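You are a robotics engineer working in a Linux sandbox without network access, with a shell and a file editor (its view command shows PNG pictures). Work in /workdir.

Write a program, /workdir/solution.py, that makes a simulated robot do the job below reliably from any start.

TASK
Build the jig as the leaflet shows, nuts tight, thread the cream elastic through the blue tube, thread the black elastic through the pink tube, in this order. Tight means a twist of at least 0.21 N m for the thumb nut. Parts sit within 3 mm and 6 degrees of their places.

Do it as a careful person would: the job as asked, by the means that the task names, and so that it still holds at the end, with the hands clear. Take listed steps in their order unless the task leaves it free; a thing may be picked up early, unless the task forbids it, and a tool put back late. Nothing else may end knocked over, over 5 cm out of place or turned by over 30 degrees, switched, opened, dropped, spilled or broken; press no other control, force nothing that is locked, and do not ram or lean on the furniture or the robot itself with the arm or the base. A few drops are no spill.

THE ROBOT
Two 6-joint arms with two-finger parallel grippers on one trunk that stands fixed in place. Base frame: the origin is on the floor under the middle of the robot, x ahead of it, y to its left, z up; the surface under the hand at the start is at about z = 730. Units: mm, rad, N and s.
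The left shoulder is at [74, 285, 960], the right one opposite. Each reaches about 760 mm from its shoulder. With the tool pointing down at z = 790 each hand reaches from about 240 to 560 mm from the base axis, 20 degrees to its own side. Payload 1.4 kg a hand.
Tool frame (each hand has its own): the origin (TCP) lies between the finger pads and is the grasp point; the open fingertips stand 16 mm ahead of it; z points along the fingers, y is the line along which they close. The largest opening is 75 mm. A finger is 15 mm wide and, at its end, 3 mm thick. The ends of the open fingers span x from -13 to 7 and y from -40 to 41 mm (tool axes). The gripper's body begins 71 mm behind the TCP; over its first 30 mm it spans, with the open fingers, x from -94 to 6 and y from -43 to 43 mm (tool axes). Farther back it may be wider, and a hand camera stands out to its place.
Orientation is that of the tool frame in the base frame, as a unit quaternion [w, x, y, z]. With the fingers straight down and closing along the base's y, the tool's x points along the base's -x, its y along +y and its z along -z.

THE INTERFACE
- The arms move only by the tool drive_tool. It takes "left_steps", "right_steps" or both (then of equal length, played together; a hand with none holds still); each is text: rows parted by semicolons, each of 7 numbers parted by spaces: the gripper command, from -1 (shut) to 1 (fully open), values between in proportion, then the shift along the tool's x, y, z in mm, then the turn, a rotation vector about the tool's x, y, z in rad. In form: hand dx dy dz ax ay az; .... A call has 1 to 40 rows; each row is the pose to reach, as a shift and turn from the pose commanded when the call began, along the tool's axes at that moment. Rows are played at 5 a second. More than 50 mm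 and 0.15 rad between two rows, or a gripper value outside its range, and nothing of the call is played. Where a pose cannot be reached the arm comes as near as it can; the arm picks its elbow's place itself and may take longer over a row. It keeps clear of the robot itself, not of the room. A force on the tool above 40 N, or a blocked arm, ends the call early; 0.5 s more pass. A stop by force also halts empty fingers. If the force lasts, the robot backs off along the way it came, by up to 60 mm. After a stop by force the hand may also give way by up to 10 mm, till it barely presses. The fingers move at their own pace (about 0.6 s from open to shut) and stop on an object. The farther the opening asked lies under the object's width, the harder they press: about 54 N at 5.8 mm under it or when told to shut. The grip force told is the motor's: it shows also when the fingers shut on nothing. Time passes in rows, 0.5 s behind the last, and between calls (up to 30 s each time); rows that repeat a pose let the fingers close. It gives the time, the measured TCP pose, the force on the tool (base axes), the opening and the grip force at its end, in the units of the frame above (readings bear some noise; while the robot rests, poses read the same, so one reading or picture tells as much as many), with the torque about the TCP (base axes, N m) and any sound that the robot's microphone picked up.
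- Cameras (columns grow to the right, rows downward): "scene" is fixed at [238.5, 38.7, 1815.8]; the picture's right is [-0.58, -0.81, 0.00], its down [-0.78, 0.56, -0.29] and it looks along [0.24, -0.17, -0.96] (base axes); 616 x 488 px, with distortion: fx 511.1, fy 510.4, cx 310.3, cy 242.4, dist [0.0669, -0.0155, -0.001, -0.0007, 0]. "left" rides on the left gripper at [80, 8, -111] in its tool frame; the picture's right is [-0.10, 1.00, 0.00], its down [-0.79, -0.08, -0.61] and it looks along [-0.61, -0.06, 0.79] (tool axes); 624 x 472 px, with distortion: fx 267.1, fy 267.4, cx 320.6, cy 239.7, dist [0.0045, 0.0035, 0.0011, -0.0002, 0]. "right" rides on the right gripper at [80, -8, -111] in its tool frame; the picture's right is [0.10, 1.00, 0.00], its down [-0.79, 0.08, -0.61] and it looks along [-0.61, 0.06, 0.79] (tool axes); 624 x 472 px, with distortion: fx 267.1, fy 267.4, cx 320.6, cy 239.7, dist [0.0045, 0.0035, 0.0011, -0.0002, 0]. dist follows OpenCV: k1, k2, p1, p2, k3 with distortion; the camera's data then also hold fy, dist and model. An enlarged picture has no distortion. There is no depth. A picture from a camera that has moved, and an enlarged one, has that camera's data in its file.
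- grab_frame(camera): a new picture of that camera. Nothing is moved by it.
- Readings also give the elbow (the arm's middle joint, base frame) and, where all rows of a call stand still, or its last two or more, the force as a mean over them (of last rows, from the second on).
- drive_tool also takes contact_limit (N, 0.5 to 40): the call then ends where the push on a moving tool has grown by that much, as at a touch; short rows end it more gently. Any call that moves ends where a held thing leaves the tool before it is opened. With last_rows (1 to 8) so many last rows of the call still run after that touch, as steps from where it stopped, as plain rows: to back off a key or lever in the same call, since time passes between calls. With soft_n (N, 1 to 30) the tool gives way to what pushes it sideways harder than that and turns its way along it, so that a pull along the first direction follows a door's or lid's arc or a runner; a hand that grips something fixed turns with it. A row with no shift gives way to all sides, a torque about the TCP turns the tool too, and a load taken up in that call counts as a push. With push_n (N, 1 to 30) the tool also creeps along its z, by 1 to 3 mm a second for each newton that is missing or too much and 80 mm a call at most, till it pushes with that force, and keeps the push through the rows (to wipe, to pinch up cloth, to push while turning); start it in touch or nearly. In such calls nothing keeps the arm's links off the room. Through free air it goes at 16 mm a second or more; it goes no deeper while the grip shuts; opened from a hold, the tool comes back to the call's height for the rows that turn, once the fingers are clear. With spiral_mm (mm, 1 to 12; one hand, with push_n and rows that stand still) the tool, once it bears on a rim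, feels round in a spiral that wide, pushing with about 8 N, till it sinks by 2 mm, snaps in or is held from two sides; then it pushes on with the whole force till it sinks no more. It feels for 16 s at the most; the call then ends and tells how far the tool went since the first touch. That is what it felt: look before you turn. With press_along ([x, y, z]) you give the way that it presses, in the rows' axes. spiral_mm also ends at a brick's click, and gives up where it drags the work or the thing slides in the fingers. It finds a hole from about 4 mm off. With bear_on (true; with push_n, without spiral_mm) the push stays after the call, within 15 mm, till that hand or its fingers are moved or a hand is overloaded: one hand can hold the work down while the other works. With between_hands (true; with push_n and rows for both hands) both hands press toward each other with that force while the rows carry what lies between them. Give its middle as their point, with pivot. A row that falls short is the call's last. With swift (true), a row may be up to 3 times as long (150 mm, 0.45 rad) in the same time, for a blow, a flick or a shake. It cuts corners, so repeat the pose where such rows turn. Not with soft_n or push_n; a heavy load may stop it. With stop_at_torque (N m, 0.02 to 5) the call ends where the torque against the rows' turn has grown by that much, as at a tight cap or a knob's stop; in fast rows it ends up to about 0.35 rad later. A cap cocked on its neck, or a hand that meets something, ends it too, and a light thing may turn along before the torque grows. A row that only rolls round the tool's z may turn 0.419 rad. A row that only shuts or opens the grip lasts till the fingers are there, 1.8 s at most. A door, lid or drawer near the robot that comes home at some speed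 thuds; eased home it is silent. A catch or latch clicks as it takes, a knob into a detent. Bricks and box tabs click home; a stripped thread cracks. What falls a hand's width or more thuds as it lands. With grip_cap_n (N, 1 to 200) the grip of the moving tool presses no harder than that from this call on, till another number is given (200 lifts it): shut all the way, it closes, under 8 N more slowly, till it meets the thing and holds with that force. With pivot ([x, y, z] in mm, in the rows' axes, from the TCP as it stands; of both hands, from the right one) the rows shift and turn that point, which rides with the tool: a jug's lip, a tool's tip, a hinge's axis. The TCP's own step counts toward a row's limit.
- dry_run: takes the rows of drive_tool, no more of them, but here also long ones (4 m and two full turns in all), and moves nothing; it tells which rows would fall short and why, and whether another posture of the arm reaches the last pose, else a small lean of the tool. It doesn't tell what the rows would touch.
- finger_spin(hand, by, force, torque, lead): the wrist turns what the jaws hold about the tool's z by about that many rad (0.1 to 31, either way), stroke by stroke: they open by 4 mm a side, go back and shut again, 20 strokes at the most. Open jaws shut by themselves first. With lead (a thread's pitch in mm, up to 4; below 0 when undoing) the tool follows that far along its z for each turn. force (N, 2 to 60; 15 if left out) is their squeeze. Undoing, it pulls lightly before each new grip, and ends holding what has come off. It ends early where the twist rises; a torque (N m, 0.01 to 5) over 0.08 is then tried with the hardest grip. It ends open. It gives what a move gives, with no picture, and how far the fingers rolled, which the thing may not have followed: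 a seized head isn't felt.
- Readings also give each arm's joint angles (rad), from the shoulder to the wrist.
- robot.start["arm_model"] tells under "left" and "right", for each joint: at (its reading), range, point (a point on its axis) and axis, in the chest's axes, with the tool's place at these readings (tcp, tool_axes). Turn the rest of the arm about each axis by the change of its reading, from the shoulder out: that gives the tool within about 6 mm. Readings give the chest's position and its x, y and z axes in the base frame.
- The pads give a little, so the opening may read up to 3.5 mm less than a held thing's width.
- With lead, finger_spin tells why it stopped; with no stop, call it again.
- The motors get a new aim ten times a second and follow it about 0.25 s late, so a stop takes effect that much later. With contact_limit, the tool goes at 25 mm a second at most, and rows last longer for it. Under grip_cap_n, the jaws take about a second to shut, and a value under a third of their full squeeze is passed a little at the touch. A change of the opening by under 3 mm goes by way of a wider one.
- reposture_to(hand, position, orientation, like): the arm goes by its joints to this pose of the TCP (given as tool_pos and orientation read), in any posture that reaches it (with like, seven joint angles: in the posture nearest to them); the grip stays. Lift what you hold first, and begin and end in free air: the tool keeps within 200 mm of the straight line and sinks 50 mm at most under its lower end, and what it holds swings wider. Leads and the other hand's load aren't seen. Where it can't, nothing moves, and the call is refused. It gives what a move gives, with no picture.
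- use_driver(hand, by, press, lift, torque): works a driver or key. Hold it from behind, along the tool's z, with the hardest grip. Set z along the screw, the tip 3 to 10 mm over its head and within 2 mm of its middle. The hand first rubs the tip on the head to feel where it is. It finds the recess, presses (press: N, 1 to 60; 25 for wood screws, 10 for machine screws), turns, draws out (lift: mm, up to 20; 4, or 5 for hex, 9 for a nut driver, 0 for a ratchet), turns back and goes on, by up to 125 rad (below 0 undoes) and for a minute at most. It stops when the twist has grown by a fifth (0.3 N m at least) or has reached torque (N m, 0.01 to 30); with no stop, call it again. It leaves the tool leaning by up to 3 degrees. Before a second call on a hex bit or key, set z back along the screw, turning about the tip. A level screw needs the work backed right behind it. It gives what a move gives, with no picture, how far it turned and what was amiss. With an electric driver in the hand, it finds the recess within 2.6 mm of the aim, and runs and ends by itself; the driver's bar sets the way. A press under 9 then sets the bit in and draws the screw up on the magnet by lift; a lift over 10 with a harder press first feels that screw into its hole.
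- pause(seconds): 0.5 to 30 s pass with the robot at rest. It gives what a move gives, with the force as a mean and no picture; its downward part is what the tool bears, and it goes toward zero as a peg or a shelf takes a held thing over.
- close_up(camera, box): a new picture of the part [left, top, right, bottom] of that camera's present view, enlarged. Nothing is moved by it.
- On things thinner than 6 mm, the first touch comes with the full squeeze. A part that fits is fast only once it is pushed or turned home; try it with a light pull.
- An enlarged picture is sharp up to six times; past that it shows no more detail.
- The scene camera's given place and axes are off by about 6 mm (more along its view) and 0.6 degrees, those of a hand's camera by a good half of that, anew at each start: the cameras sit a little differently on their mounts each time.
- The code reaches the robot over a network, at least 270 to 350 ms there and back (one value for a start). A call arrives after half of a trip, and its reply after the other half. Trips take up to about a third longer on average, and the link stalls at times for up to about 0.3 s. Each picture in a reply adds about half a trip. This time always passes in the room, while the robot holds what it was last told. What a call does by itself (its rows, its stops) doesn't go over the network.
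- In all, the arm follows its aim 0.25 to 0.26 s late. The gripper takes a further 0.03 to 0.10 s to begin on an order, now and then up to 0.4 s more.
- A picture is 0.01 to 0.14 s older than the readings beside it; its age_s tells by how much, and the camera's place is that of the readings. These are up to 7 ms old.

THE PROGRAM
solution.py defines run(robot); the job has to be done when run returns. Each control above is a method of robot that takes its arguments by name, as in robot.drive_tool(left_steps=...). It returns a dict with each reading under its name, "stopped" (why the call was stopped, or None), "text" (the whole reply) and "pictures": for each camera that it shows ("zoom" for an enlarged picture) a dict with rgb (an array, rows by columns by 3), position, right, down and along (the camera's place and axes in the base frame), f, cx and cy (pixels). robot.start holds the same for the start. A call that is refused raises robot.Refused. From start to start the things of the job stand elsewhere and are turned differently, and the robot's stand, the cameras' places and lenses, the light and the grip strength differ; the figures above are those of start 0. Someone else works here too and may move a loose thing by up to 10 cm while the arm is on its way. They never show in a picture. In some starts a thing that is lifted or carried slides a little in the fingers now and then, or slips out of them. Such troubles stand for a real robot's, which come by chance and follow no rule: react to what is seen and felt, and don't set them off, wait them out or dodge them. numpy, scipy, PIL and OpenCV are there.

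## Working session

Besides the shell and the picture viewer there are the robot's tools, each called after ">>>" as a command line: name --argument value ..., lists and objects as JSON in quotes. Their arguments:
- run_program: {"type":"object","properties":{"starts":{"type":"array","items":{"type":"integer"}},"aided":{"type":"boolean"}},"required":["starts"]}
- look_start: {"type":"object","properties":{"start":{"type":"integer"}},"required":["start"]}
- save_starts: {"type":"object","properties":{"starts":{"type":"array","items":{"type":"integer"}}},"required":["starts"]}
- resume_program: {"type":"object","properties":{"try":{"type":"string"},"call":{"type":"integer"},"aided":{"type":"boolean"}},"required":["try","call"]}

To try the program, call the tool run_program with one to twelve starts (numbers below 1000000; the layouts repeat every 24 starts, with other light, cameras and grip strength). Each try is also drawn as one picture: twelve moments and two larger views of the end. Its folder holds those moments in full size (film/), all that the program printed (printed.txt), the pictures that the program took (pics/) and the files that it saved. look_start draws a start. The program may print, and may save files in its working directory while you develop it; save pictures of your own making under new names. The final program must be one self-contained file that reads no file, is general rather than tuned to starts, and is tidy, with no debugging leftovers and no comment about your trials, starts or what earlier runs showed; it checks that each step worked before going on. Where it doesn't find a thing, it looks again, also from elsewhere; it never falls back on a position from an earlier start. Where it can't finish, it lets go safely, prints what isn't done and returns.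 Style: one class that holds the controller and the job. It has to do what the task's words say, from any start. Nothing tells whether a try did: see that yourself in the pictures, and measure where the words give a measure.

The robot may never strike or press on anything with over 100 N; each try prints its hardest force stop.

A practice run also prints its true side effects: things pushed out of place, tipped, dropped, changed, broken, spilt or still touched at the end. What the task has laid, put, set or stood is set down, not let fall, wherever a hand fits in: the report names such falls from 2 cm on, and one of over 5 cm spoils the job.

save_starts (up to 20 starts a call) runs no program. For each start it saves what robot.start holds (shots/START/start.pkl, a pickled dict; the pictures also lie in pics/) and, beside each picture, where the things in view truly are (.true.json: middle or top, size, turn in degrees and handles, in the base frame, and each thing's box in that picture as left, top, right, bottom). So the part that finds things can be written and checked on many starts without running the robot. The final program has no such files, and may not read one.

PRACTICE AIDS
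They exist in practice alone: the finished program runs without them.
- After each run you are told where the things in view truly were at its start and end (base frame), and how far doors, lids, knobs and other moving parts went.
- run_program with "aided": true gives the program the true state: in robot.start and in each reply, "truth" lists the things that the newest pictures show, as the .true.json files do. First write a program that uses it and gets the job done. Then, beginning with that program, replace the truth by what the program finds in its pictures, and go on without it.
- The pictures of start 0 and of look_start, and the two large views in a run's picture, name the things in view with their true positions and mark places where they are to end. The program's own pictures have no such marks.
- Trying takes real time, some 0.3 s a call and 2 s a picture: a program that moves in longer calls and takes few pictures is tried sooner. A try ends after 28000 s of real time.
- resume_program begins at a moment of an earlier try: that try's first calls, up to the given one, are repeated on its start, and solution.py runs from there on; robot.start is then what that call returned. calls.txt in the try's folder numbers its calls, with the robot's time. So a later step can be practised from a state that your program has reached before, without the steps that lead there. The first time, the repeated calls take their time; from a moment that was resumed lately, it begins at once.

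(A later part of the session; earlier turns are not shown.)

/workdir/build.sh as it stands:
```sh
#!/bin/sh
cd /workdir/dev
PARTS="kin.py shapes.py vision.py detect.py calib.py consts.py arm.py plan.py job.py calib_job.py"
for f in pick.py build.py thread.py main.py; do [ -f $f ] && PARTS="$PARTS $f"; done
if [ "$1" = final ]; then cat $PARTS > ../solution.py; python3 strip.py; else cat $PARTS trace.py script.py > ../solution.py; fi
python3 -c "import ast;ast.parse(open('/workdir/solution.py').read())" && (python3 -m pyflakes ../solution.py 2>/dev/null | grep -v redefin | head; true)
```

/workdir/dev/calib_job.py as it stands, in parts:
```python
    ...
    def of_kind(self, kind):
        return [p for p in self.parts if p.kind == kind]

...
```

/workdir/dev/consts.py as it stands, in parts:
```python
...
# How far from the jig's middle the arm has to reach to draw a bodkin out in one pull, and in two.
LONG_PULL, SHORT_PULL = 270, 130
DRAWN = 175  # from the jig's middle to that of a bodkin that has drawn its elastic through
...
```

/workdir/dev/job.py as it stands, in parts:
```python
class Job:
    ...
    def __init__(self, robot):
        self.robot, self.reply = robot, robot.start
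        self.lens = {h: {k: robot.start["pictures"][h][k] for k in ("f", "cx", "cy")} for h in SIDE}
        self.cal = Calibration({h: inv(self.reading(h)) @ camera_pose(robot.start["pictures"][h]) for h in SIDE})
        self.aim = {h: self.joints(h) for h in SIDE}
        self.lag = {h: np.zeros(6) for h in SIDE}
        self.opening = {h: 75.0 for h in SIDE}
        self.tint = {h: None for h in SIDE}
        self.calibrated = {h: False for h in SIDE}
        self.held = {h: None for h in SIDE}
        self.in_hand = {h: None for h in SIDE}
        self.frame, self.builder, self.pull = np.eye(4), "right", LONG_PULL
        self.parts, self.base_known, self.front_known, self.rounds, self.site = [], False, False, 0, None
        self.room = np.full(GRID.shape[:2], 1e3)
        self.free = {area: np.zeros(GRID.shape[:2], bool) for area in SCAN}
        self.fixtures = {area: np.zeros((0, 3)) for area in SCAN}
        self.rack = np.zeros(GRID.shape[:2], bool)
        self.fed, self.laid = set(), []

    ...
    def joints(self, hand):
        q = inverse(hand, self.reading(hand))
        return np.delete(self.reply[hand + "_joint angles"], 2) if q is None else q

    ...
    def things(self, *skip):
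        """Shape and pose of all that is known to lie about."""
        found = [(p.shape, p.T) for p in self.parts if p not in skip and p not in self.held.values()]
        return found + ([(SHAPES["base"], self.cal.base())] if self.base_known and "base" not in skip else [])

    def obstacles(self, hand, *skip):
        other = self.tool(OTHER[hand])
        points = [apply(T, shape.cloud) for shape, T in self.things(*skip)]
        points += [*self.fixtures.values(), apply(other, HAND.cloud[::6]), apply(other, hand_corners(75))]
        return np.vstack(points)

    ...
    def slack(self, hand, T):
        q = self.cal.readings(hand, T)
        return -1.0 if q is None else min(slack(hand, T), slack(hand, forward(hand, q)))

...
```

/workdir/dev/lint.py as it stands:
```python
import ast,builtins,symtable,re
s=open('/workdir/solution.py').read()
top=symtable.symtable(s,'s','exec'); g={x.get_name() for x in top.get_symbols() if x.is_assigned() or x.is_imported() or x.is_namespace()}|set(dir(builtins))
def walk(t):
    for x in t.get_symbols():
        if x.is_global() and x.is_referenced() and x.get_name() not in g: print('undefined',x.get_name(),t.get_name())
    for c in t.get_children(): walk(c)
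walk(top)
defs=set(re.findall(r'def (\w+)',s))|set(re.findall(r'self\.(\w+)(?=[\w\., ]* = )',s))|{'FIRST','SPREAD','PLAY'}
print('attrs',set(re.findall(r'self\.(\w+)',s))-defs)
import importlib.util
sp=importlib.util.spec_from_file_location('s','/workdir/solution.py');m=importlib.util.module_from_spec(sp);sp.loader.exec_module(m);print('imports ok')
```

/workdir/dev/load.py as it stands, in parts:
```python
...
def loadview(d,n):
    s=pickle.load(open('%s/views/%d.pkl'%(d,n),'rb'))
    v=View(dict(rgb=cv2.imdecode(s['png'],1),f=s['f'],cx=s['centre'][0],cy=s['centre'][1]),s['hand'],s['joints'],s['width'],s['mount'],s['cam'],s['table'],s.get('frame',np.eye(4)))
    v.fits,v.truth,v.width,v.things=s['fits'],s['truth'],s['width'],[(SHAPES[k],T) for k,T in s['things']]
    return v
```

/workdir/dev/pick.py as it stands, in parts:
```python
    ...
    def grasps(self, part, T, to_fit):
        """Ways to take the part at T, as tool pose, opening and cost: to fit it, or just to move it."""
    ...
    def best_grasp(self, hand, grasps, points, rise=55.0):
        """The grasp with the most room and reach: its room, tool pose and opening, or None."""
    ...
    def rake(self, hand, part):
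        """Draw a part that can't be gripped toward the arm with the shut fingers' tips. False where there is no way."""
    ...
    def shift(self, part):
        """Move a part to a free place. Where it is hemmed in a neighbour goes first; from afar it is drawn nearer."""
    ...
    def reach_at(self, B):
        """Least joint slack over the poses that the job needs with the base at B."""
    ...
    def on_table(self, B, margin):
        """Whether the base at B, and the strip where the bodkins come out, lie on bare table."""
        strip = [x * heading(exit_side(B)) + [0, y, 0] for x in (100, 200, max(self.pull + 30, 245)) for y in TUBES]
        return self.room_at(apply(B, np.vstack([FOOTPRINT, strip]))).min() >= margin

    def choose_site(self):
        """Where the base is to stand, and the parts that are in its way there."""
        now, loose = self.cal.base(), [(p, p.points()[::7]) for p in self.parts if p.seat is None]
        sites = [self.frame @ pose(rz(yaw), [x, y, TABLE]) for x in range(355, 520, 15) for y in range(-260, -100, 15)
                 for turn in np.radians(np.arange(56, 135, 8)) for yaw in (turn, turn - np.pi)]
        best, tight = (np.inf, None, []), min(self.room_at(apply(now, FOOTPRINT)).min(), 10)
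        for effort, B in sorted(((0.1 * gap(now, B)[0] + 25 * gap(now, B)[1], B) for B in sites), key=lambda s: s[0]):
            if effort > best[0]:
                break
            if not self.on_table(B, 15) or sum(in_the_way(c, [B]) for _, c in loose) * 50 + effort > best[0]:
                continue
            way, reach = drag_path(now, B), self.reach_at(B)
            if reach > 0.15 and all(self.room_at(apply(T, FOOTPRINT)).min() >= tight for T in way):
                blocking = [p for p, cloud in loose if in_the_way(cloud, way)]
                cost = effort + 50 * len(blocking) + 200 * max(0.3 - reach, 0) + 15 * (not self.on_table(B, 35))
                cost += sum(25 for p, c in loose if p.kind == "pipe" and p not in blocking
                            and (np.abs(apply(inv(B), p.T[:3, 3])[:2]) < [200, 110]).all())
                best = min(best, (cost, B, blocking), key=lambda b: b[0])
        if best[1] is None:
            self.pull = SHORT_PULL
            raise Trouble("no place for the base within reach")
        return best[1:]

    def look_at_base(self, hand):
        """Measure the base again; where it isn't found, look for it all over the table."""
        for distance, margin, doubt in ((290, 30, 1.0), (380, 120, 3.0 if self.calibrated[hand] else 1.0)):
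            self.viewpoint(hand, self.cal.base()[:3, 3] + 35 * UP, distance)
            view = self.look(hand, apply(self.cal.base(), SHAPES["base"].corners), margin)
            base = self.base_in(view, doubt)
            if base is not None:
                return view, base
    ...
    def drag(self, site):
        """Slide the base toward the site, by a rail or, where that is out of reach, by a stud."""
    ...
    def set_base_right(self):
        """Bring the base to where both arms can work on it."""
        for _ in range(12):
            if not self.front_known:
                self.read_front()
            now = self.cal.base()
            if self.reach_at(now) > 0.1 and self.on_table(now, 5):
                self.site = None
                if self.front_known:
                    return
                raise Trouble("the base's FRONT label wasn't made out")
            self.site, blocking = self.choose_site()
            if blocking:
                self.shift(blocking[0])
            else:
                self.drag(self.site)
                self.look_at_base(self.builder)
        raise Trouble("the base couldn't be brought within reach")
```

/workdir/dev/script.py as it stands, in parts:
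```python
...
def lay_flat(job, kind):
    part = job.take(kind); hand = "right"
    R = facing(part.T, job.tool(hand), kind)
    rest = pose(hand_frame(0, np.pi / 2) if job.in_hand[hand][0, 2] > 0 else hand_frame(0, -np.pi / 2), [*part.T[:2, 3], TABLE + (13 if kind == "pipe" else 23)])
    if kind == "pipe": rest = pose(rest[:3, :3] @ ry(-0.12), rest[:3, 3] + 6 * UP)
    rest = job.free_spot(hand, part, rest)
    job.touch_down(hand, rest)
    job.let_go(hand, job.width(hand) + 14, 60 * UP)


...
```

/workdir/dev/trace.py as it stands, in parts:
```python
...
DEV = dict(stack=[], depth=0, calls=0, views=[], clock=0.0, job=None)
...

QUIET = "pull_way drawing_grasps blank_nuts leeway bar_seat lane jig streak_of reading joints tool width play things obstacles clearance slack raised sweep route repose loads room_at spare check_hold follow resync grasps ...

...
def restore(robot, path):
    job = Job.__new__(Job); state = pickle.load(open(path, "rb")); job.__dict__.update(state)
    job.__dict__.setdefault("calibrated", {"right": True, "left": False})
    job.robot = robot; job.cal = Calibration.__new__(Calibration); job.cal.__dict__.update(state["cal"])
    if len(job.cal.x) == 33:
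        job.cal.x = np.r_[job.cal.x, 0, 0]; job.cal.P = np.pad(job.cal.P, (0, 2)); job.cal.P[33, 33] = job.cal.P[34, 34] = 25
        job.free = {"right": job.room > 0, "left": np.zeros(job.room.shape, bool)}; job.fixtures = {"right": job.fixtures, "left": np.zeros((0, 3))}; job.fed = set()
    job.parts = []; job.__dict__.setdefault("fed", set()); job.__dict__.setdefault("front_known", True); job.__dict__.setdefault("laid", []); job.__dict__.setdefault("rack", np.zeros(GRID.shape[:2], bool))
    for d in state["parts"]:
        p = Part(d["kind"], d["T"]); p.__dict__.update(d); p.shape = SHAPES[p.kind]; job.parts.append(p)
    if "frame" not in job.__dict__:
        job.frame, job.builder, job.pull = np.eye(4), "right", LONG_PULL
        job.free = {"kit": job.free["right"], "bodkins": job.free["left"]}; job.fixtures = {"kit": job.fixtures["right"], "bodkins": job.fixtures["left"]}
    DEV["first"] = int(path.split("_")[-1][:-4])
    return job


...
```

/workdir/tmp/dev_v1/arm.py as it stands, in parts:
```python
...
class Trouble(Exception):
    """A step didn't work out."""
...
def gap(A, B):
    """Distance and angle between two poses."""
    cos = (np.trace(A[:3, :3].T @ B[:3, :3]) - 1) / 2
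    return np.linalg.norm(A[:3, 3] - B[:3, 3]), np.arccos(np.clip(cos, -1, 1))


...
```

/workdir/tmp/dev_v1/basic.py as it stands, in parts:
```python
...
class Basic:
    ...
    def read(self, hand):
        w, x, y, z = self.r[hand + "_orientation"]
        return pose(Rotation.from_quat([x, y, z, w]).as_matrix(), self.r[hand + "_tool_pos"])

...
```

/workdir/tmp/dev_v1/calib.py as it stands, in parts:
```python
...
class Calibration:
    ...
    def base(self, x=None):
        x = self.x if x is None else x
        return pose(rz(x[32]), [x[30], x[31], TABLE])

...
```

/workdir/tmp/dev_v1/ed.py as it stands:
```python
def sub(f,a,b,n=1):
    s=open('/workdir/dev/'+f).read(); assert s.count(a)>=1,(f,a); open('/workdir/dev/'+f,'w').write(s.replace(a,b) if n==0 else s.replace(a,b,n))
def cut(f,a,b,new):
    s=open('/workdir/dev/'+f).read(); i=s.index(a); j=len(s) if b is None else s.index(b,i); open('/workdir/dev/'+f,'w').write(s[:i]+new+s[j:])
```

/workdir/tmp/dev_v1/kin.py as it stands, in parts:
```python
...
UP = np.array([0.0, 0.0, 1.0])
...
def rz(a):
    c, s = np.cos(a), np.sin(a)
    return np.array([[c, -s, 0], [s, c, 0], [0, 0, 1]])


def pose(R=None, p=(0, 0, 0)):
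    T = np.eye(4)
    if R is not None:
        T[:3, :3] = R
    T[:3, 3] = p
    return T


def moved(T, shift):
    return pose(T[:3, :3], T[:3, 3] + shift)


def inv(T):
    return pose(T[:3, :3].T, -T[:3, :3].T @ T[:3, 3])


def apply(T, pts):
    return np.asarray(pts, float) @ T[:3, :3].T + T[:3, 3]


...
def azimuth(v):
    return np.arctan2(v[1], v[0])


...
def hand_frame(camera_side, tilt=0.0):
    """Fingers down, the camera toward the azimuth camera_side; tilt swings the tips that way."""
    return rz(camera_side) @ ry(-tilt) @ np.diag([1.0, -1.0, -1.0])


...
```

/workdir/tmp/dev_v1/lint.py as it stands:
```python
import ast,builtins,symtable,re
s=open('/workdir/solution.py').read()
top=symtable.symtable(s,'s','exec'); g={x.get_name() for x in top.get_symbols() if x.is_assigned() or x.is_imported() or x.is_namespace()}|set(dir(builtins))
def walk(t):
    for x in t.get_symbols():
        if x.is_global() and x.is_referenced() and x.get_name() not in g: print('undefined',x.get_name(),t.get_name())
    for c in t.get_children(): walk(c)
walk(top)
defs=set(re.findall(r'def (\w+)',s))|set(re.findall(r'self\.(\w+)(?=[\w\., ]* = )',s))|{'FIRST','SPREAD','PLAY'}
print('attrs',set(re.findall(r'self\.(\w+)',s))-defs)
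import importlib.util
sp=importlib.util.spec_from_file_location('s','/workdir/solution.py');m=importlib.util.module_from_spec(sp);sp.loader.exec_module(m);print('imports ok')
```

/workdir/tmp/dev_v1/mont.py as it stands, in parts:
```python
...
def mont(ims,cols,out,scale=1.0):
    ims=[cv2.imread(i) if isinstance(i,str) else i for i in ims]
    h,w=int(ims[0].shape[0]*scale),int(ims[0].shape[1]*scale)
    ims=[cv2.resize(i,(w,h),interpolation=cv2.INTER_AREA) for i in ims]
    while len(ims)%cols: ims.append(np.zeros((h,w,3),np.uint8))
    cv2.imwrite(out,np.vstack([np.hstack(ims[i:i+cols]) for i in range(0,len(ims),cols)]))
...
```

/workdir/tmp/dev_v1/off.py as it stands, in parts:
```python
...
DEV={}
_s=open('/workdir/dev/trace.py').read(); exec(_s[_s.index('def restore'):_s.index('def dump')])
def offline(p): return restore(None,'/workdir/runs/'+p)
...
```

```bash
cd /workdir; cat > tmp/c4.py <<'E'
exec(open('/workdir/dev/off.py').read())
for st in ('036_start39/state_70.pkl','036_start15/state_24.pkl','036_start63/state_72.pkl'):
    job=offline(st); hand='left'
    p=max(job.of_kind('bar'),key=lambda p:p.T[0,3]); print(p.T[:3,3],np.degrees(azimuth(p.T[:3,0])))
    f=job.fixtures['kit']; f=f[f[:,2]<731]; print(apply(inv(job.frame),f)[::4,:2].round().tolist())
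    for pts in (job.obstacles(hand,p),np.zeros((1,3))):
        c=job.best_grasp(hand, job.grasps(p,p.T,False), pts)
        print(None if c is None else (round(c[0],1),c[1][:3,3],c[1][:3,2],c[2],round(job.slack(hand,c[1]),2)))
    job.travel=lambda h,T,**k: print('travel',T[:3,3],T[:3,2]); job.follow=lambda *a,**k:0; job.line=lambda *a,**k:0
    print('rake',job.rake(hand,p))
im=np.clip(job.room*4,0,255).astype(np.uint8); im=cv2.cvtColor(im,cv2.COLOR_GRAY2BGR)
for q in apply(inv(job.frame),f): im[int((q[0]-120)/5)%148,int((q[1]+800)/5)]=(0,0,255)
for sh,T in job.things():
    for q in apply(inv(job.frame)@T,sh.cloud[::9]): im[int((q[0]-120)/5)%148,int((q[1]+800)/5)]=(0,255,0)
a=cv2.resize(im[::-1,::-1],None,fx=3,fy=3,interpolation=0)
vs=[loadview('/workdir/runs/036_start63',n).rgb[...,::-1] for n in range(4)]
mont([cv2.resize(a,(624,472))]+vs,3,'/workdir/tmp/m.png',0.85)
E
python3 tmp/c4.py
```

```text
[773.73 342.35 736.  ] 119.49289039194893
[[845.0, -185.0], [775.0, -165.0], [775.0, -145.0], [775.0, -125.0], [795.0, -105.0], [795.0, -85.0], [790.0, -65.0], [780.0, -45.0], [770.0, -25.0], [770.0, -5.0], [770.0, 15.0], [770.0, 35.0], [770.0, 55.0], [770.0, 75.0], [770.0, 95.0], [765.0, 115.0], [765.0, 135.0], [765.0, 155.0]]
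(np.float64(-13.9), array([741.19, 387.94, 747.8 ]), array([ 0.79, -0.21, -0.57]), 74.80000000000001, np.float64(0.14))
(np.float64(22.5), array([741.19, 387.94, 747.8 ]), array([ 0.79, -0.21, -0.57]), 74.80000000000001, np.float64(0.14))
travel [764.14 341.78 790.6 ] [ 0.84  0.05 -0.54]
rake True
[775.9  338.82 736.05] 119.16301283734121
[[855.0, -205.0], [775.0, -185.0], [775.0, -165.0], [770.0, -145.0], [790.0, -125.0], [795.0, -105.0], [790.0, -85.0], [785.0, -65.0], [775.0, -45.0], [770.0, -25.0], [770.0, -5.0], [770.0, 15.0], [770.0, 35.0], [770.0, 55.0], [770.0, 75.0], [770.0, 95.0], [770.0, 115.0], [770.0, 135.0], [770.0, 155.0], [770.0, 175.0]]
(np.float64(-14.6), array([743.63, 384.6 , 747.8 ]), array([ 0.79, -0.21, -0.57]), 74.80000000000001, np.float64(0.09))
(np.float64(22.5), array([743.63, 384.6 , 747.8 ]), array([ 0.79, -0.21, -0.57]), 74.80000000000001, np.float64(0.09))
travel [766.31 338.3  790.65] [ 0.84  0.05 -0.54]
rake True
[775.14 339.04 735.94] 119.16718076774505
[[850.0, -195.0], [775.0, -175.0], [770.0, -155.0], [805.0, -135.0], [790.0, -115.0], [795.0, -95.0], [790.0, -75.0], [780.0, -55.0], [770.0, -35.0], [770.0, -15.0], [770.0, 5.0], [770.0, 25.0], [770.0, 45.0], [770.0, 65.0], [770.0, 85.0], [770.0, 105.0], [770.0, 125.0], [770.0, 145.0], [770.0, 165.0]]
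(np.float64(-13.7), array([742.86, 384.82, 747.8 ]), array([ 0.79, -0.21, -0.57]), 74.80000000000001, np.float64(0.1))
(np.float64(22.5), array([742.86, 384.82, 747.8 ]), array([ 0.79, -0.21, -0.57]), 74.80000000000001, np.float64(0.1))
travel [765.55 338.51 790.59] [ 0.84  0.05 -0.54]
rake True
```

View /workdir/tmp/m.png

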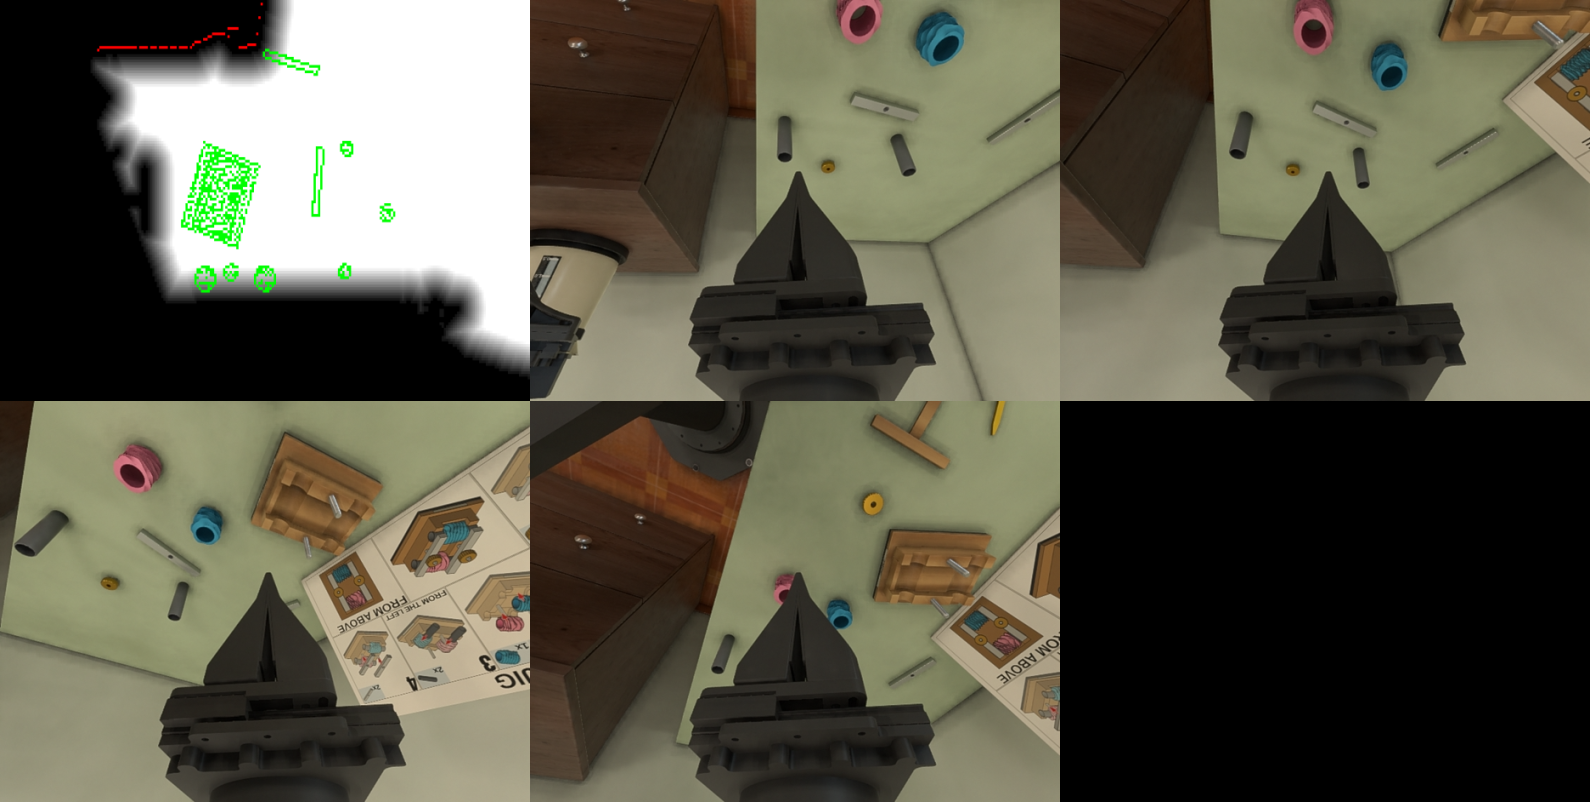

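```bash
cd /workdir/dev; python3 - <<'E'
from ed import *
sub('consts.py',"LONG_PULL, SHORT_PULL = 270, 130","LONG_PULL, SHORT_PULL = 270, 115")
sub('job.py','self.frame, self.builder, self.pull = np.eye(4), "right", LONG_PULL','self.frame, self.builder, self.pull, self.margin = np.eye(4), "right", LONG_PULL, 0.15')
sub('pick.py','"""Where the base is to stand, and the parts that are in its way there."""','"""Where the base is to stand, or None, and the parts that are in its way there."""')
sub('pick.py',"if reach > 0.15 and all(","if reach > self.margin and all(")
sub('pick.py','''        if best[1] is None:
            self.pull = SHORT_PULL
            raise Trouble("no place for the base within reach")
        return best[1:]
''','''        return best[1:]

    def ask_less(self):
        """Be content with a site where a bodkin takes two pulls, and after that with less slack in the joints."""
        self.pull, self.margin = SHORT_PULL, max(self.margin - 0.03 * (self.pull == SHORT_PULL), 0.09)

    def well_placed(self):
        return self.reach_at(self.cal.base()) > self.margin - 0.05 and self.on_table(self.cal.base(), 5)
''')
sub('pick.py','''            now = self.cal.base()
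            if self.reach_at(now) > 0.1 and self.on_table(now, 5):
''','''            if self.well_placed():
''')
sub('pick.py','''            if blocking:
                self.shift(blocking[0])
            else:
                self.drag(self.site)
                self.look_at_base(self.builder)
''','''            if self.site is None:
                self.ask_less()
            elif blocking:
                self.shift(blocking[0])
            else:
                self.drag(self.site)
                self.look_at_base(self.builder)
                if gap(self.cal.base(), self.site)[0] < 20 and not self.well_placed():
                    self.ask_less()
''')
sub('trace.py','''    DEV["first"] = int''','''    job.__dict__.setdefault("margin", 0.15)
    DEV["first"] = int''')
sub('trace.py','reach_at on_table"','reach_at on_table well_placed"')
E
cd ..; cat > tmp/c5.py <<'E'
exec(open('/workdir/dev/off.py').read())
for st in ('036_start39/state_24.pkl','036_start15/state_24.pkl','036_start63/state_24.pkl'):
    job=offline(st); job.ask_less(); t=time.time()
    site,bl=job.choose_site(); print(site[:2,3],np.degrees(azimuth(site[:3,0])),job.reach_at(site),[p.kind for p in bl],time.time()-t)
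    print([round(job.reach_at(moved(site,[dx,dy,0])),2) for dx,dy in ((-12,0),(-12,5),(8,0),(0,10),(0,-10))])
# bodkins
job=offline('036_start39/state_70.pkl'); hand='left'
for T in (pose(rz(np.radians(-42)),[186,428,743]),pose(rz(np.radians(-13)),[255,510,732.5])):
  for fl in (0,np.pi):
    TT=T@pose(rz(fl)); 
    print(T[:2,3],fl,'rear',[round(min(job.slack(hand,moved(pose(hand_frame(azimuth(TT[:3,0])+np.pi,t),apply(TT,[-63,0,8])),z*UP)) for z in (0,45)),2) for t in (-0.62,-0.68,-0.8)],
      'other',[round(max(min(job.slack(hand,moved(pose(hand_frame(azimuth(TT[:3,0])+np.pi,t),apply(TT,[x,0,8])),z*UP)) for z in (0,45)) for t in (0,-.3,-.6)),2) for x in (-60,-20,20,55)])
E
python3 tmp/c5.py; python3 tmp/top.py 2>&1 | tail -3; cat tmp/top.py
```

```text
[439.46 272.02] -63.95447013775118 0.1563232709966189 ['blue', 'pink', 'nut'] 7.115837335586548
[np.float64(0.13), np.float64(0.12), np.float64(0.15), np.float64(0.14), np.float64(0.12)]
[435.86 277.75] -63.2045022430977 0.1504006715304893 ['blue', 'nut'] 3.987377643585205
[np.float64(0.12), np.float64(0.1), np.float64(0.16), np.float64(0.12), np.float64(0.13)]
[438.16 274.11] -63.68153580561499 0.157869883809151 ['blue', 'pink', 'nut'] 7.182868003845215
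[np.float64(0.13), np.float64(0.11), np.float64(0.15), np.float64(0.13), np.float64(0.12)]
[186. 428.] 0 rear [np.float64(-0.21), np.float64(-0.27), np.float64(-0.39)] other [np.float64(0.31), np.float64(0.33), np.float64(0.37), np.float64(0.43)]
[186. 428.] 3.141592653589793 rear [np.float64(-0.25), np.float64(-0.3), np.float64(-0.42)] other [np.float64(0.32), np.float64(0.31), np.float64(0.35), np.float64(0.4)]
[255. 510.] 0 rear [np.float64(0.55), np.float64(0.51), np.float64(0.41)] other [np.float64(0.73), np.float64(0.82), np.float64(0.91), np.float64(0.87)]
[255. 510.] 3.141592653589793 rear [np.float64(-0.43), np.float64(-0.47), np.float64(-0.55)] other [np.float64(-0.08), np.float64(0.04), np.float64(0.18), np.float64(0.31)]
{'position': array([ 482.9, -431.3, 1679.5]), 'right': array([1.  , 0.02, 0.  ]), 'down': array([ 0.02, -0.78, -0.63]), 'along': array([-0.01,  0.63, -0.78]), 'f': 629.3, 'cx': 310.3, 'cy': 242.4, 'fy': 628.4, 'dist': array([ 0.07, -0.02, -0.  , -0.  ,  0.  ]), 'model': 'radial', 'age_s': 0.113}
exec(open('/workdir/dev/off.py').read())
def top(s,z=730,step=4):
    st=pickle.load(open(f'/workdir/shots/{s}/start.pkl','rb')); p=st['pictures']['scene']
    X,Y=np.meshgrid(np.arange(1100,-300,-step),np.arange(1100,-1000,-step),indexing='ij')
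    P=np.stack([X,Y,0*X+z],-1).astype(float)
    c=apply(inv(camera_pose(p)),P); uv=p['f']*c[...,:2]/c[...,2:]+[p['cx'],p['cy']]
    im=cv2.remap(p['rgb'][...,::-1].copy(),uv[...,0].astype('f4'),uv[...,1].astype('f4'),cv2.INTER_LINEAR)
    for x,y in((60,300),(60,-300),(0,0)): cv2.circle(im,(int((1100-y)/step),int((1100-x)/step)),4,(0,0,255),-1)
    cv2.putText(im,str(s),(4,24),0,0.9,(255,255,255),2)
    return im
if __name__=='__main__':
    mont([top(s,step=7) for s in range(24)],6,'/workdir/tmp/m.png',1.0)
    st=pickle.load(open(f'/workdir/shots/15/start.pkl','rb')); print({k:v for k,v in st['pictures']['scene'].items() if k!='rgb'})
```

```bash
cd /workdir; cp dev/script_full.py dev/script.py; sed -i 's/hand = "right"/hand = job.builder/; s/"right"/job.builder/g' dev/script.py; ./build.sh; python3 dev/lint.py | head
```

```text
attrs set()
imports ok
```

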